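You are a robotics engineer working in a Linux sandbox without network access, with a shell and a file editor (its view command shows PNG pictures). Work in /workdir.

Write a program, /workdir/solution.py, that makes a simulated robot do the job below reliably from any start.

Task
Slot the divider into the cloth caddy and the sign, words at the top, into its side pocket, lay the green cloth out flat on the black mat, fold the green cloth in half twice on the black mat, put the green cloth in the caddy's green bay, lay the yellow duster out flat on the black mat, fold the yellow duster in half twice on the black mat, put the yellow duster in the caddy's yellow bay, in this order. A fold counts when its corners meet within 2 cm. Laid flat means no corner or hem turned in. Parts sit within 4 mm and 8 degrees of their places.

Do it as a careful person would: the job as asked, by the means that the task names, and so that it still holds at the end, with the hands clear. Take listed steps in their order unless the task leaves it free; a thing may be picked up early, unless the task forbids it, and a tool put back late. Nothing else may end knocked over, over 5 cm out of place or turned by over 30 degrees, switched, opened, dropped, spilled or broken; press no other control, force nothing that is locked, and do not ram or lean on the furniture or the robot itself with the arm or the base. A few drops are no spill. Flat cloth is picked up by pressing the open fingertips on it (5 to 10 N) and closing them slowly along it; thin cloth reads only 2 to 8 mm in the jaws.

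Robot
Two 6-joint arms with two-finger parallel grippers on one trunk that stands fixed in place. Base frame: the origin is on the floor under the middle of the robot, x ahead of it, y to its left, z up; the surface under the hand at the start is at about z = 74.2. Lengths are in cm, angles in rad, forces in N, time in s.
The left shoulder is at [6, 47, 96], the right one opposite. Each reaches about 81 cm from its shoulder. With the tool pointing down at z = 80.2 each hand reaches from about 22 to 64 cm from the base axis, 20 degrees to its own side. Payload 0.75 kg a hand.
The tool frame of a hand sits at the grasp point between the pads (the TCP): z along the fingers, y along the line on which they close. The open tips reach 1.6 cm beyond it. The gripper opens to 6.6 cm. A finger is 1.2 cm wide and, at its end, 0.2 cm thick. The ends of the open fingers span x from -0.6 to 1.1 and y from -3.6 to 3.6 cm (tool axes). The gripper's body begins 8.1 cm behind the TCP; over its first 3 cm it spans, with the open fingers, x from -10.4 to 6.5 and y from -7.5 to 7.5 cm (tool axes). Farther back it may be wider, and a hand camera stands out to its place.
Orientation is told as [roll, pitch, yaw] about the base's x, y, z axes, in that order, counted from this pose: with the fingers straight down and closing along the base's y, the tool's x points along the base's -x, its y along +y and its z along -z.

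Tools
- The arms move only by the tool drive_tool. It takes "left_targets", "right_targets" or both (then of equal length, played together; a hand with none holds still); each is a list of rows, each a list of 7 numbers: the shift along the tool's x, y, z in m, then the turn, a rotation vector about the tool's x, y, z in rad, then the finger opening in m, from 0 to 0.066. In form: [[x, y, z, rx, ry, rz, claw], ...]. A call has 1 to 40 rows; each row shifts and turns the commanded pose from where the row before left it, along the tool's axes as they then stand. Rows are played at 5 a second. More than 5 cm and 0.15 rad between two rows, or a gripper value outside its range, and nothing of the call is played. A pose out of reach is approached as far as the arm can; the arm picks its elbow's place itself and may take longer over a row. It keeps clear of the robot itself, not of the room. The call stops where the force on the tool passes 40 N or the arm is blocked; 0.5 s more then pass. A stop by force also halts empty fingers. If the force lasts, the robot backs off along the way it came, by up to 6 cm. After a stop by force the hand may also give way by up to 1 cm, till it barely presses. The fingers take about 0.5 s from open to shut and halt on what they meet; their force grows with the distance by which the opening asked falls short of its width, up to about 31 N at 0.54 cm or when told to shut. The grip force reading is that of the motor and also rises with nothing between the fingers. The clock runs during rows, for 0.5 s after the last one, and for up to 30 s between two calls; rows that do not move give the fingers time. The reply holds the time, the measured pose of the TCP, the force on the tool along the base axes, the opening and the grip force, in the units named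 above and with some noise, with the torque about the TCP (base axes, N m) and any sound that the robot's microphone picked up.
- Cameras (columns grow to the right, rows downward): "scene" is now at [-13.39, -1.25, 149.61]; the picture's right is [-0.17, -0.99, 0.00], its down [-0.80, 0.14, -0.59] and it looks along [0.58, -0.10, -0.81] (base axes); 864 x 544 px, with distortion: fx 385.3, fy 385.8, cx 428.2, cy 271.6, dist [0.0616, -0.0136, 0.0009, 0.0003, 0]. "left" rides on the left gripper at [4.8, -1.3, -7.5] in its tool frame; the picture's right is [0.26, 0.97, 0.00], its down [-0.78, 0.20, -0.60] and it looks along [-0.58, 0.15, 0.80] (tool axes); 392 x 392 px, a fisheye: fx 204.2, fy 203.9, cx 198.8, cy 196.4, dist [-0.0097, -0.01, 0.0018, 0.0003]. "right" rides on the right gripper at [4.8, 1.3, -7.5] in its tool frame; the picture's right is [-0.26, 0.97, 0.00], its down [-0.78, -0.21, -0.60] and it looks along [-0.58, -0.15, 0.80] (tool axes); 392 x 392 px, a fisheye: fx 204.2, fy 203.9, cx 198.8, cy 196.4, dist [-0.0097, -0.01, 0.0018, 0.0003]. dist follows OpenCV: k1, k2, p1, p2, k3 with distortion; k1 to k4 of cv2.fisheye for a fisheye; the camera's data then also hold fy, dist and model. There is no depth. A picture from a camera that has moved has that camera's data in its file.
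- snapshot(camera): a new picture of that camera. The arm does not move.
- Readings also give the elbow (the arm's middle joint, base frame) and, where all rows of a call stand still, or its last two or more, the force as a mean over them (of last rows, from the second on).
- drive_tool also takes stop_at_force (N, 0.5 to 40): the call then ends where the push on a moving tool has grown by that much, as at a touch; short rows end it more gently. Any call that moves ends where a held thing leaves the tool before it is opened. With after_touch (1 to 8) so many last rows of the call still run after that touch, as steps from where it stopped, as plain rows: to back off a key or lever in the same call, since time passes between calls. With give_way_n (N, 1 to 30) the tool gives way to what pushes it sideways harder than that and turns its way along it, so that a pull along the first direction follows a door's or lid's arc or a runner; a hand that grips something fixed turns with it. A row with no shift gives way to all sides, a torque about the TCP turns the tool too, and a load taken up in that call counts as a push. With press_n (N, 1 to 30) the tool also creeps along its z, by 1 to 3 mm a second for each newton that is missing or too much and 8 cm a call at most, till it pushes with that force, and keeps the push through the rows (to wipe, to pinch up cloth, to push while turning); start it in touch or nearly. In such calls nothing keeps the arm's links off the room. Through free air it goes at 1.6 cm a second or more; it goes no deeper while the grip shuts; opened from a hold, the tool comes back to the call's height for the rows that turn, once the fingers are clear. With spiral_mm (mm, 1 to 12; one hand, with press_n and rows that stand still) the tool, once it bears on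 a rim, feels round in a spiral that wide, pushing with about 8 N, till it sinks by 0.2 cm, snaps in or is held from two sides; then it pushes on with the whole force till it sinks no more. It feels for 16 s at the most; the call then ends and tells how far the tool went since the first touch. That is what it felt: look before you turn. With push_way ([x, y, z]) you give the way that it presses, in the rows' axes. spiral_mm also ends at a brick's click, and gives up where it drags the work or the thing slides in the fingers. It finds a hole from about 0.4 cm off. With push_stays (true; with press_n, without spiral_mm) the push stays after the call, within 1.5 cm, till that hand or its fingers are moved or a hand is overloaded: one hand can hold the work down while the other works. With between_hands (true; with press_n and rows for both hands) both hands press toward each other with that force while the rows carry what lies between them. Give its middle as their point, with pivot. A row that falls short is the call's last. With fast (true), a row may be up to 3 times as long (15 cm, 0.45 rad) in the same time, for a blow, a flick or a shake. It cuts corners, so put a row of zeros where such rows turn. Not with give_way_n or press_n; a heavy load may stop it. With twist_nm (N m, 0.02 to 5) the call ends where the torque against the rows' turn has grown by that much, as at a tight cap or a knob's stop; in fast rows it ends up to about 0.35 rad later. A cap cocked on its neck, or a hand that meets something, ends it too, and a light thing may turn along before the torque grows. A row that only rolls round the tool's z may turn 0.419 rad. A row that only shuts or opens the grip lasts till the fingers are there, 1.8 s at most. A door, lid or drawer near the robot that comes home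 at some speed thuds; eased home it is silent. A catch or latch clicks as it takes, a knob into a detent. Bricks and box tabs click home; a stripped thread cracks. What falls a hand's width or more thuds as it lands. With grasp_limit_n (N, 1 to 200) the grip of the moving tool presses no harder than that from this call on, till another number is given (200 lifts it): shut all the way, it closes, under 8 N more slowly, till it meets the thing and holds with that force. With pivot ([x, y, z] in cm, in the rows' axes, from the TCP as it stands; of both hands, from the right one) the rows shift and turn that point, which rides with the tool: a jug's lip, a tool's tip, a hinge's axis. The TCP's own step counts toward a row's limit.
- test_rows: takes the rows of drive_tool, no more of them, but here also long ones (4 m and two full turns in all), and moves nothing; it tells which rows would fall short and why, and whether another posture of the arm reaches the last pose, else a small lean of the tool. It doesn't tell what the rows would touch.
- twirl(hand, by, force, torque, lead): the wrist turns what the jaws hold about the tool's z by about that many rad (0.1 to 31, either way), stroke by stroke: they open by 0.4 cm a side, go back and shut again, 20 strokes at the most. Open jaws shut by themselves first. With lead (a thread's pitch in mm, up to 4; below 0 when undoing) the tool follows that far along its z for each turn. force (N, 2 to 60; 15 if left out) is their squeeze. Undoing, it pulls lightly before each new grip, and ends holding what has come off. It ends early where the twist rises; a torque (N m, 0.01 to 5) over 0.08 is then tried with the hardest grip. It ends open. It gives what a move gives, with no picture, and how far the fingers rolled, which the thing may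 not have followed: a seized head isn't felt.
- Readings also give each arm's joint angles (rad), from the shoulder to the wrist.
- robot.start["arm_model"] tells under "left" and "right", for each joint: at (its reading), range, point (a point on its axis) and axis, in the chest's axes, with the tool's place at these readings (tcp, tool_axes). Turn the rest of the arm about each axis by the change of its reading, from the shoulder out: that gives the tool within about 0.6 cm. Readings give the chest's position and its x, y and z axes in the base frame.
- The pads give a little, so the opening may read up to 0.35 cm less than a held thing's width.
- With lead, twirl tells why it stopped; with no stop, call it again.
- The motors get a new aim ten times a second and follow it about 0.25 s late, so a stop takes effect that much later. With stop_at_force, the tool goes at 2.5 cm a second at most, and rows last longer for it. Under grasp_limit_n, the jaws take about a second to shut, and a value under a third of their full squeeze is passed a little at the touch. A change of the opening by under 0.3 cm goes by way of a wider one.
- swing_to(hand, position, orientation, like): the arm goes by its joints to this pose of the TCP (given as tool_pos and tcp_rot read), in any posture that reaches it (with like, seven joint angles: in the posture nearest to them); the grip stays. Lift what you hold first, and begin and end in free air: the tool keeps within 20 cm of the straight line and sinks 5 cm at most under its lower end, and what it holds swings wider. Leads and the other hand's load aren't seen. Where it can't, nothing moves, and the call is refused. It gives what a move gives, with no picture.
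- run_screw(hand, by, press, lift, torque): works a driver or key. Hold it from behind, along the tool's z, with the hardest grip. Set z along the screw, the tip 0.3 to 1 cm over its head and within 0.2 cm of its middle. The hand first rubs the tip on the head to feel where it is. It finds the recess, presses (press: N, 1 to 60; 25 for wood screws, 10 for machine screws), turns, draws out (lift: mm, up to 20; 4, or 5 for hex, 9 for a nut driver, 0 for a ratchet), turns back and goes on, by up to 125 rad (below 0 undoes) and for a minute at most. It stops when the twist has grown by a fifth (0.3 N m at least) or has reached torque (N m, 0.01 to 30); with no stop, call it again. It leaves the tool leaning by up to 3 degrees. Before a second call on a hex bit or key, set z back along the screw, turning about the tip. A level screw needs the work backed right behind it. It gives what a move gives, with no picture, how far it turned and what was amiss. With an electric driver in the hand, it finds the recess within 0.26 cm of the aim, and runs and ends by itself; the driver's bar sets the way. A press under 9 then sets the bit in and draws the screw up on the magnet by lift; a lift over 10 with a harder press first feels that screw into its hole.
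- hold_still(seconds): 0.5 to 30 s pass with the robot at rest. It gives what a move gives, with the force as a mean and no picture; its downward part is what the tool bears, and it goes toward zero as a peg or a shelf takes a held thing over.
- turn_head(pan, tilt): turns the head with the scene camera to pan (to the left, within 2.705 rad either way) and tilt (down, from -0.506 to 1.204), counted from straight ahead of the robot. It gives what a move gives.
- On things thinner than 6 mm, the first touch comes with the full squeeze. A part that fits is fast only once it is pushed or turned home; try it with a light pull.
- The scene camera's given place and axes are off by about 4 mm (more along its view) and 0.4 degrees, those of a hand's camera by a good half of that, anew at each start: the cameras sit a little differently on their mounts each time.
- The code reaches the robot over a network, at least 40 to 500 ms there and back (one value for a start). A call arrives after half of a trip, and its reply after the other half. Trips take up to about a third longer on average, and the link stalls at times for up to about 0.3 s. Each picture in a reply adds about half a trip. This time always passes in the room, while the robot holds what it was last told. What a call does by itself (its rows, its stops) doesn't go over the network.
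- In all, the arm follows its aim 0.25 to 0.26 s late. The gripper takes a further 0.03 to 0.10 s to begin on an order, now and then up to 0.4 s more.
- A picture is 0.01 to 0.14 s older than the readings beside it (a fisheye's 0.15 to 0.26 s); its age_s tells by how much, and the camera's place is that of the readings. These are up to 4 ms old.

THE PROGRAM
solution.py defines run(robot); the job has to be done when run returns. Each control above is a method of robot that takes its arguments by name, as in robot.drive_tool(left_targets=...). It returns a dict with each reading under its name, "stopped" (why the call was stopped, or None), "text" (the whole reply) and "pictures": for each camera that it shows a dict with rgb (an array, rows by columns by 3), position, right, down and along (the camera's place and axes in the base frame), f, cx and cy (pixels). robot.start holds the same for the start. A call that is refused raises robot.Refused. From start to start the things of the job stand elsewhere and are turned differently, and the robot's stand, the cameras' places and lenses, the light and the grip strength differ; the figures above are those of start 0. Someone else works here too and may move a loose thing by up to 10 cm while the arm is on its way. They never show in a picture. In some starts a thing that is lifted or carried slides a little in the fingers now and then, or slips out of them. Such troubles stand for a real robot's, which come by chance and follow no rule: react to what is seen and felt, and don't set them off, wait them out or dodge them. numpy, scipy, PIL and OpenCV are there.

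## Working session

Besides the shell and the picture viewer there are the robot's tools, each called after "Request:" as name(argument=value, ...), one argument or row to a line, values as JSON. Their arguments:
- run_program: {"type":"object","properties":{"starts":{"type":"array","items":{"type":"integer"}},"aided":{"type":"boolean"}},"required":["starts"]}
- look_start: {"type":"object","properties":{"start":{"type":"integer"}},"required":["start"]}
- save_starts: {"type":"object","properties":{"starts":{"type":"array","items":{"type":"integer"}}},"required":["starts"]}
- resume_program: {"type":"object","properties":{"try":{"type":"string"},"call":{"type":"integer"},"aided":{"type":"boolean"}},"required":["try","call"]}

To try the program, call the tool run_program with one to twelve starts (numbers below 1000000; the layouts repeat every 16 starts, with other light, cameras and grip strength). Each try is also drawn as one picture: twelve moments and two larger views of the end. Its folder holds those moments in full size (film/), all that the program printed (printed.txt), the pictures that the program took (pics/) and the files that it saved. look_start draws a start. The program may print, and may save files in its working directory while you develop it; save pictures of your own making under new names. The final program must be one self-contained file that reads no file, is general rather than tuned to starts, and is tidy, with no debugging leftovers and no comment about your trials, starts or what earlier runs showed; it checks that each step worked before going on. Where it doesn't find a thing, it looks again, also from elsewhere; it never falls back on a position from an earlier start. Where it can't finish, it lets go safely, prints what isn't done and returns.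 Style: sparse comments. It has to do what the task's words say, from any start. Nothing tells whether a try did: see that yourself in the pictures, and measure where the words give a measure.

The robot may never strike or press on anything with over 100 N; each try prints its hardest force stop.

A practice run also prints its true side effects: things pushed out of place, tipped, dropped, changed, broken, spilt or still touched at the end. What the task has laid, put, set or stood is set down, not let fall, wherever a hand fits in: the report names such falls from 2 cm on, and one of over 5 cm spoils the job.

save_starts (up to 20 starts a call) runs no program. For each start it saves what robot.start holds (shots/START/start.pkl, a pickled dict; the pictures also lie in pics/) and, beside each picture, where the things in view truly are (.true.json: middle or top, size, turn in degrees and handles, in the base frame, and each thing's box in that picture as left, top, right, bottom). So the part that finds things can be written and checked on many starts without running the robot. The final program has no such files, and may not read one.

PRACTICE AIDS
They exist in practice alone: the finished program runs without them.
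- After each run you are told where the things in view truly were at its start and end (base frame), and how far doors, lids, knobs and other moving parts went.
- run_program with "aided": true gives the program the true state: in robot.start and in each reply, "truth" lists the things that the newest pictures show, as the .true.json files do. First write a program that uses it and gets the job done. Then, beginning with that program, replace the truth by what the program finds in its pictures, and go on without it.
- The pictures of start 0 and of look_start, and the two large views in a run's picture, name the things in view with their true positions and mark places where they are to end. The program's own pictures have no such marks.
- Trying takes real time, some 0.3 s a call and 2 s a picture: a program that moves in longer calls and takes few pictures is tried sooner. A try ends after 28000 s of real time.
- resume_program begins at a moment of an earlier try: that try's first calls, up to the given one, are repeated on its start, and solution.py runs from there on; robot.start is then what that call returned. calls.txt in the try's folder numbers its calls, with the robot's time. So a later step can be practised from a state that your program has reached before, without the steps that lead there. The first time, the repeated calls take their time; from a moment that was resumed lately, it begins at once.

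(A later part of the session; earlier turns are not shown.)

```bash
cd /workdir && cat src/a_geom.py src/b_edges.py src/c_arm.py
```

```text
import re
from itertools import product

import cv2
import numpy as np
from scipy import ndimage as ndi
from scipy.optimize import least_squares
from scipy.spatial.transform import Rotation

UP = np.array([0.0, 0.0, 1.0])
POINT_DOWN = np.diag([-1.0, 1.0, -1.0])


def unit(v):
    v = np.asarray(v, float)
    return v / np.maximum(np.linalg.norm(v, axis=-1, keepdims=True), 1e-9)


def norm(v):
    return float(np.linalg.norm(v))


def turn(vector):
    return cv2.Rodrigues(np.asarray(vector, float))[0]


def turn_of(matrix):
    return Rotation.from_matrix(matrix).as_rotvec()


def wrap(angle, period=2 * np.pi):
    return (angle + period / 2) % period - period / 2


def at(xy, z):
    xy = np.asarray(xy, float)[..., :2]
    return np.concatenate([xy, np.broadcast_to(z, xy.shape[:-1])[..., None]], -1)


def heading(angle):
    return np.array([np.cos(angle), np.sin(angle)])


def angle_of(v):
    return float(np.arctan2(v[1], v[0]))


def left_of(v):
    return np.array([-v[1], v[0]])


class View:
    """A picture with its camera model."""

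    def __init__(self, picture):
        self.rgb = np.asarray(picture["rgb"])
        self.pos = np.array(picture["position"], float)
        u, _, vt = np.linalg.svd(np.array([picture[k] for k in ("right", "down", "along")], float).T)
        self.axes = u @ vt
        self.focal = np.array([picture["f"], picture.get("fy", picture["f"])], float)
        self.centre = np.array([picture["cx"], picture["cy"]], float)
        self.dist = np.array(picture["dist"], float)
        self.fisheye = picture["model"] == "fisheye"

    def project(self, points, pos=None, axes=None):
        p = (np.asarray(points, float) - (self.pos if pos is None else pos)) @ (self.axes if axes is None else axes)
        k = self.dist
        if self.fisheye:
            r = np.maximum(np.hypot(p[..., 0], p[..., 1]), 1e-9)
            t = np.arctan2(r, p[..., 2])
            s = np.minimum(t * t, 3.0)
            xy = p[..., :2] * (t * (1 + s * (k[0] + s * (k[1] + s * (k[2] + s * k[3])))) / r)[..., None]
        else:
            x, y = np.moveaxis(p[..., :2] / np.maximum(p[..., 2:], 1e-3), -1, 0)
            s = np.minimum(x * x + y * y, 3.0)
            g = 1 + s * (k[0] + s * (k[1] + s * k[4]))
            xy = np.stack([x * g + 2 * k[2] * x * y + k[3] * (s + 2 * x * x),
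                           y * g + k[2] * (s + 2 * y * y) + 2 * k[3] * x * y], -1)
        return xy * self.focal + self.centre

    def rays(self, pixels):
        pixels = np.asarray(pixels, float)
        xy = (pixels.reshape(-1, 2) - self.centre) / self.focal
        k = self.dist
        if self.fisheye:
            r = np.maximum(np.linalg.norm(xy, axis=1), 1e-9)
            t = r
            for _ in range(5):
                s = t * t
                t = r / (1 + s * (k[0] + s * (k[1] + s * (k[2] + s * k[3]))))
            d = np.c_[xy * (np.sin(t) / r)[:, None], np.cos(t)]
        else:
            d = unit(at(cv2.undistortPoints(xy[:, None], np.eye(3), k)[:, 0], 1.0))
        return (d @ self.axes.T).reshape(pixels.shape[:-1] + (3,))

    def on_plane(self, pixels, z):
        d = self.rays(pixels)
        return self.pos + d * ((z - self.pos[2]) / np.minimum(d[..., 2], -0.02))[..., None]


def sample(image, pixels, outside=0.0):
    pixels = np.asarray(pixels, np.float32)
    grid = pixels if pixels.ndim == 3 else pixels.reshape(-1, 1, 2)
    out = cv2.remap(image, np.ascontiguousarray(grid), None, cv2.INTER_LINEAR,
                    borderMode=cv2.BORDER_CONSTANT, borderValue=(outside,) * 3)
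    return out.reshape(pixels.shape[:-1] + image.shape[2:])


TABLE, DARK, WHITE, GREEN, YELLOW, RED = (1 << k for k in range(6))
ANY = 255
TABLE_COLOUR = np.array([117.0, 143.0, 175.0])


def table_colour(rgb):
    r, g, b = np.moveaxis(cv2.blur(rgb, (5, 5))[::3, ::3].astype(float) + 1, -1, 0)
    blue, share = np.log(b / r), (g - r) / np.maximum(b - r, 1)
    likely = (blue > 0.2) & (blue < 0.8) & (share > 0.25) & (share < 0.75) & (g > 75) & (b < 252)
    if likely.sum() < 400:
        return None
    likely &= blue > np.percentile(blue[likely], 85) - 0.12
    return np.array([np.median(c[likely]) for c in (r, g, b)])


def classify(rgb, table):
    """Bit mask of colour classes, after balancing the picture on the table's blue."""
    smooth = cv2.GaussianBlur(rgb.astype(np.float32), (0, 0), 0.6) * (TABLE_COLOUR / table).astype(np.float32)
    r, g, b = np.moveaxis(np.log(smooth + 6), -1, 0)
    light = smooth.mean(-1)
    green = (g - r > 0.2) & (g - b > 0.13)
    yellow = (r - b > 0.42) & (g - b > 0.33) & (r - g > -0.06) & (r - g < 0.42) & (light > 30)
    red = (np.minimum(r - g, r - b) > np.where(light > 105, 0.24, 0.5)) & (light > 25) & ~yellow
    blue = (b - r > 0.22) & (b > g) & (light > 70)
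    plain = ~(green | yellow | red | blue)
    out = np.zeros(light.shape, np.uint8)
    for bit, where in ((TABLE, blue), (GREEN, green), (YELLOW, yellow), (RED, red),
                       (DARK, plain & (light <= 100)), (WHITE, plain & (light > 100))):
        out[where] = bit
    return out


class Edges:
    """Points along model edges, with the colour classes expected on their two sides."""

    FIELDS = ("points", "along", "outward", "inner", "outer", "weight")

    def __init__(self, *parts):
        for field in self.FIELDS:
            setattr(self, field, np.concatenate([getattr(p, field) for p in parts]) if parts else None)

    @staticmethod
    def line(a, b, outward, inner, outer, step=1.0, weight=1.0):
        a, b = np.asarray(a, float), np.asarray(b, float)
        n = max(2, int(norm(b - a) / step))
        e = Edges()
        e.points = a + np.linspace(0, 1, n + 2)[1:-1, None] * (b - a)
        e.along, e.outward = np.tile(unit(b - a), (n, 1)), np.tile(unit(outward), (n, 1))
        e.inner, e.outer, e.weight = np.full(n, inner, np.uint8), np.full(n, outer, np.uint8), np.full(n, weight)
        return e

    @staticmethod
    def rectangle(centre, size, inner, outer, step=1.0, weight=1.0):
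        half = np.array([size[0], size[1], 0]) / 2
        parts = []
        for axis in (0, 1):
            side, out = np.eye(3)[1 - axis] * half, np.eye(3)[axis]
            for sign in (-1, 1):
                middle = np.asarray(centre) + sign * out * half
                parts.append(Edges.line(middle - side, middle + side, sign * out, inner, outer, step, weight))
        return Edges(*parts)

    @staticmethod
    def silhouette(centre, size, eye, inner, outer, step=1.0, weight=1.0, foot=1.0):
        """Outline of a box as seen from eye; foot weighs its bottom edges."""
        half, parts, e = np.asarray(size) / 2, [], np.eye(3)
        eye = np.asarray(eye) - centre
        for i, j, k in ((0, 1, 2), (0, 2, 1), (1, 2, 0)):
            for si in (-1, 1):
                for sj in (-1, 1):
                    if (si * eye[i] > half[i]) != (sj * eye[j] > half[j]):
                        middle = centre + si * half[i] * e[i] + sj * half[j] * e[j]
                        parts.append(Edges.line(middle - half[k] * e[k], middle + half[k] * e[k], middle - centre, inner,
                                                outer, step, weight * (foot if j == 2 and sj < 0 else 1.0)))
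        return Edges(*parts)

    def moved(self, pos, axes):
        e = Edges(self)
        e.points, e.along, e.outward = self.points @ axes.T + pos, self.along @ axes.T, self.outward @ axes.T
        return e


def find_edges(view, edges, project, reach):
    """Searches across each model edge; gives the pixels found, the edge normals and which were found."""
    pixels = project(edges.points)
    along = unit(project(edges.points + 0.05 * edges.along) - pixels)
    normal = np.stack([-along[:, 1], along[:, 0]], 1)
    normal *= np.where(((project(edges.points + 0.05 * edges.outward) - pixels) * normal).sum(1) < 0, -1, 1)[:, None]
    offsets = np.arange(-reach - 3, reach + 4)
    grid = (pixels[:, None] + offsets[:, None] * normal[:, None]).astype(np.float32)
    classes = cv2.remap(view.classes, grid, None, cv2.INTER_NEAREST, borderMode=cv2.BORDER_CONSTANT)
    inner, outer = (classes & edges.inner[:, None]) > 0, (classes & edges.outer[:, None]) > 0
    n = 2 * reach + 1
    score = sum(inner[:, k:k + n].astype(float) for k in (0, 1, 2)) + sum(outer[:, k:k + n] for k in (4, 5, 6))
    score = np.where(inner[:, 1:1 + n] & outer[:, 5:5 + n], score, 0) - np.abs(offsets[3:-3]) / (reach + 1.0)
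    rough = pixels + offsets[3:-3][score.argmax(1)][:, None] * normal
    fine = np.arange(-2.5, 2.6, 0.5)
    colour = view.rgb.astype(np.float32)
    for _ in range(2):
        grid = rough[:, None] + fine[:, None] * normal[:, None]
        profile = sum(sample(colour, grid + k * along[:, None]) for k in (-1, 0, 1)) / 3
        a, b = profile[:, :2].mean(1), profile[:, -2:].mean(1)
        contrast = np.maximum(((a - b) ** 2).sum(1), 1e-6)
        share = np.clip(((profile - b[:, None]) * (a - b)[:, None]).sum(2) / contrast[:, None], 0, 1)
        rough = rough + ((share - 0.5).sum(1) * 0.5)[:, None] * normal
    return rough, normal, (score.max(1) >= 4) & (contrast > 25 ** 2)


def fit_edges(view, model, projector, x, spread, reaches):
    """Fits parameters x so that model(x), drawn by projector(x), lies on the picture's edges."""
    x, prior, spread = np.array(x, float), np.array(x, float), np.asarray(spread, float)
    for reach in reaches:
        edges = model(x)
        pixels, normal, found = find_edges(view, edges, projector(x), reach)
        points, pixels, normal, weight = edges.points[found], pixels[found], normal[found], edges.weight[found]
        if len(points) < 6:
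            return x, 0, np.diag(spread ** 2)

        def misfit(p):
            return ((projector(p)(points) - pixels) * normal).sum(1)

        for scale in np.maximum(reach * np.array([0.6, 0.35, 0.2, 0.15]), 0.5):
            r = misfit(x)
            jac = np.stack([(misfit(x + 1e-4 * d) - r) / 1e-4 for d in np.eye(len(x))], 1)
            w = weight / (1 + (r / scale) ** 2) ** 2 / (2.0 + 2 * scale) ** 2
            information = jac.T @ (jac * w[:, None]) + np.diag(spread ** -2)
            x = x - np.linalg.solve(information, jac.T @ (w * r) + (x - prior) / spread ** 2)
    return x, int((np.abs(misfit(x)) < 1.2).sum()), np.linalg.inv(information)


SURFACE = 74.2
TIP = 1.6
OPEN = 6.6
ROW_TIME = 0.2
TRIM_LIMIT = np.array([3.0] * 3 + [0.15] * 3)


class Pose:
    """A rigid frame; for a hand also the finger opening."""

    def __init__(self, pos, axes=np.eye(3), grip=None):
        self.pos, self.axes, self.grip = np.array(pos, float), np.array(axes, float), grip

    def __matmul__(self, other):
        if isinstance(other, Pose):
            return Pose(self.pos + self.axes @ other.pos, self.axes @ other.axes)
        return np.asarray(other, float) @ self.axes.T + self.pos

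    def inverse(self):
        return Pose(-self.pos @ self.axes, self.axes.T)

    def shifted(self, by, grip=None):
        return Pose(self.pos + by, self.axes, self.grip if grip is None else grip)

    def raised(self, by, grip=None):
        return self.shifted(UP * by, grip)

    def opened(self, grip):
        return Pose(self.pos, self.axes, grip)

    def twisted(self, twist):
        return Pose(self.pos + twist[:3], turn(twist[3:]) @ self.axes, self.grip)

    def twist_to(self, other):
        return np.r_[other.pos - self.pos, turn_of(other.axes @ self.axes.T)]

    @property
    def yaw(self):
        return angle_of(self.axes[:, 0])

    @property
    def facing(self):
        """Heading of a hand."""
        return angle_of(-left_of(self.axes[:, 1]))

    @property
    def tip(self):
        return self.pos + TIP * self.axes[:, 2]


def level(xy, z, yaw):
    return Pose(at(xy, z), turn(UP * yaw))


def hand_axes(yaw, lean=0.0, cant=0.0):
    """Fingers down and closing across the heading yaw; they lean towards that heading and cant to its left."""
    return turn(UP * yaw) @ turn([cant, 0, 0]) @ turn([0, -lean, 0]) @ POINT_DOWN


def tips_at(tip, axes, grip=None):
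    return Pose(tip - TIP * axes[:, 2], axes, grip)


class Arm:
    """One arm: its reach, its command, and how its true pose differs from the read one."""

    SPREAD = np.r_[[0.04] * 6, [0.5, 0.5, 0.15], [0.2] * 3, [0.004] * 3]
    LOOSENESS = np.diag([0.08] * 3 + [0.003] * 3) ** 2
    FRICTION = np.array([4.0, 10.0, 5.5, 1.0, 1.0, 5.0]) / 1000

    def __init__(self, name, start):
        self.name = name
        model = start["arm_model"][name]
        points = np.array(model["point"]) + start["chest position"]
        self.shoulder = points[1]
        self.side = np.sign(self.shoulder[1])
        self.upper, self.fore = norm(points[3] - points[1]), norm(points[5] - points[3])
        self.hand = norm(np.array(model["tcp"]) + start["chest position"] - points[5])
        self.information, self.evidence = np.diag(self.SPREAD ** -2), np.zeros(len(self.SPREAD))
        self.offsets = self.evidence.copy()
        self.update(start)
        self.aim = self.sent = self.read.opened(min(self.width, OPEN))
        self.trim, self.lead = np.zeros(6), np.zeros(6)

    def update(self, reply):
        axes = Rotation.from_euler("xyz", reply[self.name + "_tcp_rot"]).as_matrix() @ POINT_DOWN
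        self.read = Pose(reply[self.name + "_tool_pos"], axes)
        self.width = reply[self.name + "_grip_width"]
        self.force = np.array(reply.get(self.name + "_mean force", reply[self.name + "_force"]))

    def links(self, pose):
        wrist = pose.pos - self.hand * pose.axes[:, 2]
        span = wrist - self.shoulder
        out, far = unit(at(span, 0.0)), norm(span)
        rise = np.arcsin(span[2] / far) + np.arccos(
            np.clip((self.upper ** 2 + far ** 2 - self.fore ** 2) / (2 * self.upper * far), -1, 1))
        return out, rise, self.shoulder + self.upper * (np.cos(rise) * out + np.sin(rise) * UP), wrist

    def roll(self, pose):
        """Angle of the last joint."""
        _, _, elbow, wrist = self.links(pose)
        hinge = unit(np.cross(wrist - elbow, pose.axes[:, 2]))
        return float(np.arctan2(hinge @ pose.axes[:, 0], hinge @ pose.axes[:, 1]))

    def slack(self, pose):
        """How far, in cm, the pose lies inside the arm's comfortable range."""
        out, rise, elbow, wrist = self.links(pose)
        fore, z = unit(wrist - elbow), pose.axes[:, 2]
        bend, hinge = np.arccos(np.clip(fore @ z, -1, 1)), unit(np.cross(fore, z))
        span = norm(wrist - self.shoulder)
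        return float(min(self.upper + self.fore - 0.6 - span, span - 16, 12 * (rise - 0.19), 12 * (bend - 0.25),
                         12 * (2.1 - bend), 8 * (2.8 - abs(self.roll(pose))), 8 * (hinge @ np.cross(UP, out) - 0.2)))

    def error_basis(self, pose):
        """Twists of the tool (first nine) and its camera (all) per unit of each unknown offset."""
        out, _, elbow, wrist = self.links(pose)
        across, fore, z = np.cross(UP, out), unit(wrist - elbow), pose.axes[:, 2]
        joints = ((UP, self.shoulder), (across, self.shoulder), (across, elbow), (fore, wrist),
                  (unit(np.cross(fore, z)), wrist), (z, wrist))
        lens = pose @ [4.8, -1.3 * self.side, -7.5]
        turns = [np.r_[np.cross(a, pose.pos - p), a] for a, p in joints + tuple((a, lens) for a in pose.axes.T)]
        shifts = [np.r_[a, 0, 0, 0] for a in (*np.eye(3), *pose.axes.T)]
        return np.array(turns[:6] + shifts + turns[6:]).T

    def error(self, read):
        return self.error_basis(read)[:, :9] @ self.offsets[:9]

    def learn(self, twist, covariance):
        basis, weight = self.error_basis(self.read), np.linalg.inv(covariance + self.LOOSENESS)
        self.information = self.information + basis.T @ weight @ basis
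        self.evidence = self.evidence + basis.T @ weight @ twist
        self.offsets = np.linalg.solve(self.information, self.evidence)

    def to_read(self, pose):
        guess = pose.twisted(-self.error(pose))
        return pose.twisted(-self.error(guess))

    @property
    def pose(self):
        return self.read.twisted(self.error(self.read))

    @property
    def goal(self):
        return self.aim.twisted(self.error(self.aim))

    def reaches(self, *poses, slack=0.0):
        error = self.error(poses[0]) if self.slack(poses[0]) > -6 else np.zeros(6)
        return all(self.slack(p.twisted(-error)) >= slack for p in poses)

    def reaching(self, tip, yaw, lean=0.0, cant=0.0, grip=None, slack=0.5):
        """Pose with the fingertips at tip, leaning and canted as little more than asked as the reach allows."""
        low = tip[2] < SURFACE + 5
        options = [(abs(l - lean) + 1.6 * abs(c - cant) + (l - lean) ** 2, l, c)
                   for l in lean + np.arange(-0.5, 1.3, 0.05) for c in cant + np.arange(-0.7, 0.75, 0.1)
                   if np.hypot(l, c) < (0.7 if low else 1.35)]
        error, best = self.error(tips_at(tip, hand_axes(yaw, lean, cant))), (-np.inf, None)
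        for _, l, c in sorted(options):
            pose = tips_at(tip, hand_axes(yaw, l, c), grip)
            room = self.slack(pose.twisted(-error))
            if room >= slack:
                return pose
            best = max(best, (room, pose), key=lambda b: b[0])
        return best[1]

    def bearing(self, point):
        return angle_of(np.asarray(point)[:2] - self.shoulder[:2])

    def between(self, a, b, share):
        """Pose on the way from a to b, turning the way that the last joint allows."""
        turning = wrap(angle_of(b.axes[:, 1]) - angle_of(a.axes[:, 1]))
        if abs(turning) > 1.0 and min(-a.axes[2, 2], -b.axes[2, 2]) > 0.4:
            expected = self.roll(a) - self.roll(b) + wrap(self.bearing(b.pos) - self.bearing(a.pos))
            turning = expected + wrap(turning - expected)
        rest = turn_of(turn(-UP * turning) @ b.axes @ a.axes.T)
        return Pose(a.pos + share * (b.pos - a.pos), turn(UP * turning * share) @ turn(rest * share) @ a.axes,
                    a.grip + share * (b.grip - a.grip)), abs(turning) + norm(rest)

    def overcome(self, twist, pose):
        """Leads each joint's command by its friction, the way that it is to move."""
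        jacobian = self.error_basis(pose)[:, :6]
        step = np.linalg.solve(jacobian, twist)
        self.lead = np.clip(self.lead + 5 * np.sign(step) * np.maximum(np.abs(step) - 3e-4, 0), -self.FRICTION, self.FRICTION)
        return jacobian @ self.lead

    def row_to(self, pose):
        command = pose.twisted(self.trim + self.overcome(self.aim.twist_to(pose), pose))
        shift, spin = (command.pos - self.sent.pos) @ self.sent.axes, turn_of(self.sent.axes.T @ command.axes)
        shift, spin = shift * min(1.0, 4.95 / max(norm(shift), 1e-9)), spin * min(1.0, 0.148 / max(norm(spin), 1e-9))
        self.aim, self.sent = pose, self.sent @ Pose(shift, turn(spin))
        return [float(v) for v in (*(shift / 100), *spin, np.clip(pose.grip, 0, OPEN) / 100)]

    def resume(self, sent):
        self.sent, self.aim = sent, self.read.opened(self.aim.grip)

    def body(self, grip):
        """Points on the outside of the hand, in the tool's frame."""
        fingers = [[x, side * (grip / 2 + y), z] for side in (-1, 1) for z, wide, thick in
                   ((TIP, 0.6, 0.2), (0, 0.8, 1.0), (-1.5, 1.0, 1.8), (-3, 1.3, 3.2), (-4.5, 1.8, 4.2), (-6.5, 2.0, 4.2))
                   for x in (-wide, wide) for y in (0, thick)]
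        rail = [[x, y, z] for x in (-3.5, 3.5) for y in np.linspace(-7.5, 7.5, 7) for z in (-8.1, -11.5)]
        camera = [[x, y - 1.3 * self.side, z] for x in (3.5, 6.5) for y in (-1.4, 1.4) for z in (-6.4, -9)]
        bracket = [[x, y, z] for x in (-7, -10.4) for y in (-2.5, 2.5) for z in (-8.1, -12)]
        wrist = [[x, y, z] for x in (-3, 3) for y in (-3.5, 3.5) for z in (-15, -19, -23)]
        return np.array(fingers + rail + camera + bracket + wrist)


class Rig:
    """Moves both arms in true coordinates."""

    def __init__(self, robot):
        self.robot = robot
        self.left, self.right = Arm("left", robot.start), Arm("right", robot.start)
        self.arms = (self.left, self.right)
        self.reply = robot.start

    def other(self, arm):
        return self.right if arm is self.left else self.left

    def note(self, reply):
        self.reply = reply
        for arm in self.arms:
            arm.update(reply)

    def play(self, paths, **options):
        """Plays lists of read poses as rows; gives the reason if it was stopped."""
        first, count, skip = 0, max(len(p) for p in paths.values()), 0
        while first < count:
            rows, trails = {}, {}
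            for arm, path in paths.items():
                rows[arm.name + "_targets"], trails[arm] = [], [(arm.sent, arm.aim)]
                for pose in path[first:first + 40]:
                    rows[arm.name + "_targets"].append(arm.row_to(pose))
                    trails[arm].append((arm.sent, arm.aim))
            self.note(self.robot.drive_tool(**rows, **options))
            stopped, played = self.reply["stopped"], min(count - first, 40)
            short = re.findall(r"(\w+) hand out of reach.*?row (\d+)", self.reply["text"])
            ends = re.findall(r"row (\d+)", stopped or "")[:1] or [number for _, number in short]
            row = min([played] + [max(int(number), 1) for number in ends])
            for arm, trail in trails.items():
                arm.sent, arm.aim = trail[row]
                if stopped and "row's line" in stopped:
                    way = unit(arm.sent.pos - trail[row - 1][0].pos)
                    arm.resume(arm.sent.shifted(way * ((arm.read.pos - arm.sent.pos) @ way)))
                elif stopped or arm.name in dict(short):
                    arm.resume(arm.read)
                elif "press_n" in options:
                    way = arm.sent.axes @ options["push_way"]
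                    arm.resume(arm.sent.shifted(way * ((arm.read.pos - arm.sent.pos) @ way + 0.4)))
            if stopped:
                return stopped
            # a row that falls short ends the call; the rest of the way is taken up a little farther on
            skip += row < played
            first = min(first + row + skip, count - 1) if row < played else first + row
        return None

    def press(self, paths, force, **options):
        """Plays the paths while the hands press down."""
        way = unit(sum(-UP @ arm.sent.axes for arm in paths))
        return self.play(paths, press_n=force, push_way=[float(v) for v in way], **options)

    def move(self, paths, speed=20.0, grip_speed=12.0, rest=0, **options):
        """Moves hands together through equally many true poses; speed (cm/s) may be given per leg."""
        paths = {arm: [p] if isinstance(p, Pose) else list(p) for arm, p in paths.items()}
        legs = max(len(p) for p in paths.values())
        steps = {arm: [arm.aim] for arm in paths}
        for leg, pace in enumerate(np.broadcast_to(speed, legs)):
            ends, count = {}, 1
            for arm, path in paths.items():
                a, b = steps[arm][-1], arm.to_read(path[min(leg, len(path) - 1)])
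                ends[arm] = a, b.opened(a.grip if b.grip is None else b.grip)
                count = max(count, norm(b.pos - a.pos) / (pace * ROW_TIME), arm.between(*ends[arm], 0)[1] / 0.13,
                            abs(ends[arm][1].grip - a.grip) / (grip_speed * ROW_TIME))
            count = int(np.ceil(count))
            for arm, (a, b) in ends.items():
                steps[arm] += [arm.between(a, b, k / count)[0] for k in range(1, count + 1)]
        return self.play({arm: s[1:] + [s[-1]] * rest for arm, s in steps.items()}, **options)

    def settle(self, *arms, within=0.2, angle=0.025, rounds=3, weights=(1, 1, 1)):
        """Trims the command in free air until the hands rest where they are aimed."""
        for _ in range(rounds):
            paths = {}
            for arm in arms:
                miss = arm.read.twist_to(arm.aim)
                if norm(miss[:3] * weights) > within or norm(miss[3:]) > angle:
                    miss *= min(0.8, 1.5 / max(norm(miss[:3]), 1e-6), 0.1 / max(norm(miss[3:]), 1e-6))
                    arm.trim = np.clip(arm.trim + miss, -TRIM_LIMIT, TRIM_LIMIT)
                    arm.overcome(miss, arm.aim)
                    paths[arm] = [arm.aim] * 2
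            if not paths or self.play(paths):
                break

    def grip(self, openings, speed=12.0, rest=1, **options):
        count = max(int(np.ceil(abs(o - arm.aim.grip) / (speed * ROW_TIME))) for arm, o in openings.items())
        return self.play({arm: [arm.aim.opened(g) for g in np.r_[np.linspace(arm.aim.grip, o, count + 1)[1:], [o] * rest]]
                          for arm, o in openings.items()}, **options)

    def parked(self, arm):
        return Pose(at(arm.shoulder + [21, -3 * arm.side, 0], SURFACE + 28), hand_axes(0.0), OPEN)

    def park(self, *arms):
        paths = {}
        for arm in arms or self.arms:
            here, home = arm.goal, self.parked(arm)
            if norm(here.pos - home.pos) > 3:
                inward = unit(at(arm.shoulder - here.pos, 0.0))
                rise = max(SURFACE + 16 - here.pos[2], 0.0)
                paths[arm] = [here.raised(rise / 2), here.shifted(UP * rise + inward * rise / 3), home]
        if paths:
            self.move(paths, 22)
```

```bash
cd /workdir && cat src/d_world.py src/f_outline.py
```

```text
MAT_SIZE = (39.0, 37.0)
TRAY_SIZE = (37.64, 18.64, 4.0)
TRAY_FLOOR = 0.2
BAY_OFFSET = {GREEN: -9.6, YELLOW: 9.62}
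LABEL_SIZE = (3.96, 10.97)
POCKET, POCKET_SIZE = np.array([0, -10.31, 1.4]), (5.76, 2.0, 2.8)
FINGER = ((1.9, -0.9, 0.9, 0.5), (-2.5, -1.3, 1.5, 2.6), (-3.5, -1.5, 2.3, 4.5), (-6, -2.2, 2.3, 5), (-9, -2.5, 2.0, 5))


class Trouble(Exception):
    pass


def blobs(mask, least):
    """Connected regions of at least so many pixels, largest first."""
    count, labels, stats, _ = cv2.connectedComponentsWithStats(mask.astype(np.uint8), connectivity=4)
    order = 1 + np.argsort(-stats[1:, cv2.CC_STAT_AREA])
    return [labels == k for k in order[:12] if stats[k, cv2.CC_STAT_AREA] >= least]


def disc(radius):
    return cv2.getStructuringElement(cv2.MORPH_ELLIPSE, (2 * int(radius) + 1,) * 2)


def morph(mask, operation, radius):
    return cv2.morphologyEx(mask.astype(np.uint8), operation, disc(radius)) > 0


def finger_mask(view, tool, width):
    mask = np.zeros(view.rgb.shape[:2], np.uint8)
    for side in (-1, 1):
        rings = np.array([[[x, side * (width / 2 + y), z] for x, y in ((x0, -0.15), (x1, -0.15), (x1, y1), (x0, y1))]
                          for z, x0, x1, y1 in FINGER])
        for a, b in zip(rings, rings[1:]):
            for t in np.arange(4) / 4:
                corners = np.vstack([a + (b - a) * t, a + (b - a) * (t + 0.25)])
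                cv2.fillConvexPoly(mask, cv2.convexHull(view.project(tool @ corners).astype(np.int32)), 1)
    rows, columns = np.indices(mask.shape)
    return (mask > 0) | (np.hypot(columns - view.centre[0], rows - view.centre[1]) > view.focal[0]) | (
        rows > view.centre[1] + 0.75 * view.focal[1])


class Plan:
    """A top-down grid over the table."""

    def __init__(self, low, high, step):
        self.low, self.step = np.array(low, float), step
        self.xy = np.stack(np.meshgrid(*(np.arange(a, b, step) for a, b in zip(low, high)), indexing="ij"), -1)

    def classes(self, view, z):
        pixels = view.project(at(self.xy, z)).astype(np.float32)
        return cv2.remap(view.classes, pixels, None, cv2.INTER_NEAREST, borderMode=cv2.BORDER_CONSTANT)

    def cell(self, xy):
        return (np.asarray(xy)[..., :2] - self.low) / self.step

    def value(self, grid, xy, outside=0.0):
        return sample(grid.astype(np.float32), self.cell(xy)[..., ::-1], outside)

    def fill(self, polygon):
        mask = np.zeros(self.xy.shape[:2], np.uint8)
        cv2.fillPoly(mask, [np.round(self.cell(polygon)[:, ::-1] * 8).astype(np.int32)], 1, shift=3)
        return mask > 0

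    def distance(self, mask):
        return cv2.distanceTransform((~mask).astype(np.uint8), cv2.DIST_L2, 5) * self.step


def rectangle(pose, size, margin=0.0):
    return (pose @ at(np.array([[-1, -1], [1, -1], [1, 1], [-1, 1]]) * (np.array(size[:2]) / 2 + margin), 0.0))[:, :2]


def box_distance(points, pose, size):
    beyond = np.abs(pose.inverse() @ points) - np.asarray(size) / 2
    return float((np.linalg.norm(np.maximum(beyond, 0), axis=-1) + np.minimum(beyond.max(-1), 0)).min())


def planar(pose, x):
    return pose.twisted(np.r_[x[0], x[1], 0, 0, 0, x[2]])


def mat_edges():
    return Edges.rectangle(np.zeros(3), MAT_SIZE, DARK, TABLE, 0.7)


def caddy_edges(eye):
    labels = [Edges.rectangle([x, 0, 0.26], LABEL_SIZE, colour, WHITE, 0.5) for colour, x in BAY_OFFSET.items()]
    return Edges(Edges.silhouette(np.array([0, 0, 1.82]), TRAY_SIZE, eye, WHITE, TABLE | DARK, 0.6, foot=0.05),
                 Edges.silhouette(POCKET, POCKET_SIZE, eye, WHITE, TABLE, 0.4, foot=0.05), *labels)


class World:
    """Cameras and the things that stay: table, mat and caddy."""

    def __init__(self, rig):
        self.rig, self.robot = rig, rig.robot
        self.plan = Plan((12, -85), (92, 85), 0.25)
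        self.balance = {}
        self.head_error = np.zeros(6)
        self.mat = self.caddy = self.table = None
        self.fitted = []

    def view(self, camera):
        view = View(self.robot.snapshot(camera=camera)["pictures"][camera])
        colour = table_colour(view.rgb)
        self.balance[camera] = self.balance.get(camera, TABLE_COLOUR) if colour is None else colour
        view.balance = self.balance[camera]
        view.classes = classify(view.rgb, view.balance)
        return view

    def overview(self):
        view = self.view("scene")
        view.pos, view.axes = view.pos + self.head_error[:3], turn(self.head_error[3:]) @ view.axes
        return view

    def landmarks(self, eye):
        parts = [(mat_edges(), self.mat), (caddy_edges(self.caddy.inverse() @ eye), self.caddy)]
        parts += [(plate.edges(self.caddy @ plate.seat, eye, 0.6), self.caddy @ plate.seat) for plate in self.fitted]
        return Edges(*(edges.moved(pose.pos, pose.axes) for edges, pose in parts))

    def caddy_gap(self, points):
        """Clearance of points from the caddy's walls and its pocket."""
        x, y, z = TRAY_SIZE
        walls = [((0, k * (y / 2 - 0.3)), (x, 0.6, z)) for k in (-1, 1)] + [((k * (x / 2 - 0.3), 0), (0.6, y, z)) for k in (-1, 1)]
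        gaps = [box_distance(points, self.caddy @ level(xy, 1.8, 0.0), size) for xy, size in walls]
        return min(gaps + [box_distance(points, self.caddy @ Pose(POCKET), POCKET_SIZE)])

    def survey(self):
        for pan, tilt in ((0.0, 0.9), (0.0, 1.05), (0.3, 0.85), (-0.3, 0.85)):
            self.rig.note(self.robot.turn_head(pan=pan, tilt=tilt))
            if self.find_fixtures(self.view("scene")):
                return
        raise Trouble("the mat and the caddy were not found")

    def find_fixtures(self, view):
        plan = self.plan
        classes = plan.classes(view, SURFACE)
        blue = blobs(morph(classes == TABLE, cv2.MORPH_OPEN, 2), 1500)
        if not blue:
            return False
        top = cv2.boxPoints(cv2.minAreaRect(plan.xy[np.any(blue, 0)].astype(np.float32)))
        self.table = plan.fill(top)
        dark = blobs(morph(morph(self.table & (classes == DARK), cv2.MORPH_CLOSE, 2), cv2.MORPH_OPEN, 4), 9000)
        caddy = self.spot_caddy(view)
        if not dark or caddy is None:
            return False
        centre, _, degrees = cv2.minAreaRect(plan.xy[dark[0]].astype(np.float32))
        mat = level(centre, SURFACE, caddy.yaw + wrap(np.radians(degrees) - caddy.yaw, np.pi / 2))
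        x, fitted, _ = fit_edges(view, lambda x: mat_edges(), lambda x: lambda p: view.project(planar(mat, x) @ p),
                                 np.zeros(3), [1, 1, 0.05], (8, 4, 2))
        mat, own = planar(mat, x), (mat_edges(), caddy_edges(caddy.inverse() @ view.pos))

        def projector(x):
            # the caddy's points are told from the mat's by their height
            return lambda p: view.project(np.where(p[:, 2:] < -50, planar(mat, x[6:9]) @ (p + 100 * UP), planar(caddy, x[9:]) @ p),
                                          view.pos + x[:3], turn(x[3:6]) @ view.axes)

        both = Edges(own[0].moved(-100 * UP, np.eye(3)), own[1])
        x, fitted, _ = fit_edges(view, lambda x: both, projector, np.zeros(12),
                                 np.r_[[0.8] * 3, [0.012] * 3, [3, 3, 0.1] * 2], (4, 3, 2, 2))
        self.head_error, self.mat, self.caddy = x[:6], planar(mat, x[6:9]), planar(caddy, x[9:])
        return fitted > 0.5 * len(both.points)

    def spot_caddy(self, view):
        plan = self.plan
        white = blobs(morph(self.table & (plan.classes(view, SURFACE + 2) == WHITE), cv2.MORPH_OPEN, 1), 3000)
        classes = plan.classes(view, SURFACE + TRAY_FLOOR)
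        for region in white:
            inside = plan.fill(cv2.convexHull(plan.xy[region].astype(np.float32))[:, 0])
            labels = [blobs(inside & (classes == colour), 200) for colour in (GREEN, YELLOW)]
            if all(labels):
                green, yellow = (plan.xy[found[0]].mean(0) for found in labels)
                return level((green + yellow) / 2, SURFACE, angle_of(yellow - green))
        return None

    def track_caddy(self, view):
        """Follows the caddy in an overview, in case it was moved."""
        edges = caddy_edges(self.caddy.inverse() @ view.pos)
        best = None
        for guess in (self.caddy, self.spot_caddy(view)):
            if guess is not None:
                x, fitted, _ = fit_edges(view, lambda x: edges, lambda x: lambda p: view.project(planar(guess, x) @ p),
                                         np.zeros(3), [2, 2, 0.1], (8, 4, 2, 2))
                if best is None or fitted > best[0] + 10:
                    best = fitted, planar(guess, x)
        change = self.caddy.twist_to(best[1])
        if best[0] > 70 and (norm(change[:3]) > 0.25 or abs(change[5]) > 0.012):
            self.caddy = best[1]

    def close_up(self, arm, rough=False, learn=True):
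        """A picture from a hand, placed by the mat and the caddy where they show."""
        view = self.view(arm.name)
        view.unmasked = view.classes.copy()
        view.classes[finger_mask(view, arm.read, arm.width)] = 0
        mount = arm.read.inverse() @ Pose(view.pos, view.axes)
        basis = arm.error_basis(arm.read)
        expected = basis @ arm.offsets

        def camera(x):
            return arm.read.twisted(x) @ mount

        def projector(x):
            lens = camera(x)
            return lambda p: view.project(p, lens.pos, lens.axes)

        edges = self.landmarks(camera(expected).pos)
        spread, reaches = ([1.5] * 3 + [0.12] * 3, (32, 20, 12, 6, 3, 2, 2)) if rough else ([1.0] * 3 + [0.04] * 3, (9, 5, 3, 2, 2))
        x, view.fitted, covariance = fit_edges(view, lambda x: edges, projector, expected, spread, reaches)
        view.surprise = x - expected
        plausible = rough or (norm(view.surprise[:3]) < 1.0 and norm(view.surprise[3:]) < 0.05)
        if view.fitted < (90 if rough else 40) or not plausible:
            x, view.fitted = expected, 0
        elif learn and view.fitted >= 90:
            arm.learn(x, covariance / 12)
        lens = camera(x)
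        view.pos, view.axes = lens.pos, lens.axes
        view.tool = arm.pose.twisted(x - basis @ arm.offsets)
        return view

    def calibrate(self):
        rig, mat = self.rig, self.mat.pos
        for arm in rig.arms:
            inward = -arm.side * np.pi / 2
            stations = [(mat[0] - 12, 12, 21, 0.6, 0.15), (mat[0] - 12, 13, 14, 1.0, 0.0), (mat[0] + 4, 19, 15, 0.9, 0.3),
                        (mat[0] - 9, 6, 15, 0.55, 0.4), (mat[0] - 10, 16, 16, 0.15, 0.0)]
            seen = 0
            for x, aside, height, facing, lean in stations:
                pose = Pose([x, mat[1] + arm.side * aside, SURFACE + height], hand_axes(facing * inward, lean), OPEN)
                while not arm.reaches(pose, slack=0.5):
                    pose = pose.shifted(unit(at(arm.shoulder - pose.pos, 0.0)))
                rig.move({arm: pose}, rest=1)
                seen += self.close_up(arm, rough=seen < 3).fitted > 0
            rig.park(arm)
            if seen < 2:
                raise Trouble(f"the {arm.name} hand's camera did not find the mat")


class Corner:
    """A convex point of an outline, with the directions of the edges that leave it."""

    def __init__(self, outline, index):
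        self.index = index
        lines, bend = [], 0.0
        for way in (1, -1):
            points = outline.stretch(index + 3 * way, index + 15 * way)
            middle = points.mean(0)
            _, spread, axes = np.linalg.svd(points - middle)
            lines.append((middle, axes[0] * np.sign(axes[0] @ (points[-1] - points[0]))))
            bend += spread[1] / np.sqrt(len(points))
        (a, self.ahead), (b, self.behind) = lines
        self.angle = float(np.arccos(np.clip(self.ahead @ self.behind, -1, 1)))
        self.xy = outline.points[index]
        meet = a + self.ahead * np.linalg.lstsq(np.c_[self.ahead, -self.behind], b - a, rcond=None)[0][0]
        blunt = norm(meet - self.xy)
        if blunt < 0.8:
            self.xy = meet
        self.inward = unit(self.ahead + self.behind)
        self.quality = float(np.exp(-((self.angle - np.pi / 2) / 0.4) ** 2 - (blunt / 0.9) ** 2 - (bend / 0.25) ** 2))
        self.sharpness = float(np.clip((2.2 - outline.wedge(index)) / 0.8, 0, 1))


class Outline:
    """A cloth seen from above; its points run anticlockwise, a grid step apart."""

    def __init__(self, plan, mask):
        self.plan, self.mask = plan, mask
        self.area = mask.sum() * plan.step ** 2
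        self.centre = plan.xy[mask].mean(0)
        self.field = plan.distance(~mask) - plan.distance(mask)
        rim = max(cv2.findContours(mask.astype(np.uint8), cv2.RETR_EXTERNAL, cv2.CHAIN_APPROX_NONE)[0], key=len)
        points = ndi.gaussian_filter1d(plan.low + rim[:, 0, ::-1] * plan.step, 1.0, axis=0, mode="wrap")
        if cv2.contourArea(points.astype(np.float32), True) < 0:
            points = points[::-1]
        points = np.vstack([points, points[:1]])
        way = np.r_[0, np.cumsum(np.linalg.norm(np.diff(points, axis=0), axis=1))]
        self.points = np.stack([np.interp(np.arange(0, way[-1], plan.step), way, p) for p in points.T], 1)
        into, onward = self.points - np.roll(self.points, 8, 0), np.roll(self.points, -8, 0) - self.points
        turning = wrap(np.arctan2(onward[:, 1], onward[:, 0]) - np.arctan2(into[:, 1], into[:, 0]))
        peaks = (turning == ndi.maximum_filter1d(turning, 15, mode="wrap")) & (turning > 0.45)
        self.corners = [Corner(self, int(k)) for k in np.flatnonzero(peaks)]

    def stretch(self, first, last):
        way = 1 if last >= first else -1
        return self.points[np.arange(first, last + way, way) % len(self.points)]

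    def wedge(self, index):
        a, tip, b = self.points[(index + np.array([-8, 0, 8])) % len(self.points)]
        return float(np.arccos(np.clip(unit(a - tip) @ unit(b - tip), -1, 1)))

    def corner_near(self, xy, within=3.0):
        near = [c for c in self.corners if norm(c.xy - xy) < within]
        return min(near, key=lambda c: norm(c.xy - xy) - 2 * c.sharpness, default=None)

    def between(self, a, b):
        return self.stretch(a.index, a.index + (b.index - a.index) % len(self.points))

    def inside(self, xy):
        """Distance from the rim, negative outside."""
        return self.plan.value(self.field, xy, -9.0)

    def rim(self, xy, inward):
        """Where a line coming inward past xy first meets the cloth."""
        line = xy + np.outer(np.arange(-3.5, 4, 0.1), inward)
        depth = self.inside(line)
        enters = np.flatnonzero((depth[:-1] <= 0) & (depth[1:] > 0))
        return line[enters[0]] + 0.05 * inward if len(enters) else None


def cloth_share(view, colour):
    """For each pixel, how much of it the cloth covers; NaN where the fingers hide the view."""
    rgb = view.rgb.astype(np.float32) * (TABLE_COLOUR / view.balance).astype(np.float32)
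    rough = view.classes == colour
    core, rest = morph(rough, cv2.MORPH_ERODE, 1), ~morph(rough, cv2.MORPH_DILATE, 1) & (view.classes > 0)

    def nearby(where):
        weight = cv2.GaussianBlur(where.astype(np.float32), (0, 0), 1.5)[..., None]
        return cv2.GaussianBlur(rgb * where[..., None], (0, 0), 1.5) / np.maximum(weight, 1e-4), weight[..., 0] > 0.01

    (cloth, has_cloth), (ground, has_ground) = nearby(core), nearby(rest)
    share = ((rgb - ground) * (cloth - ground)).sum(-1) / np.maximum(((cloth - ground) ** 2).sum(-1), 1)
    share = np.where(has_cloth & has_ground & ~core & ~rest, np.clip(share, 0, 1), rough)
    return np.where(view.classes > 0, share, np.nan).astype(np.float32)
```

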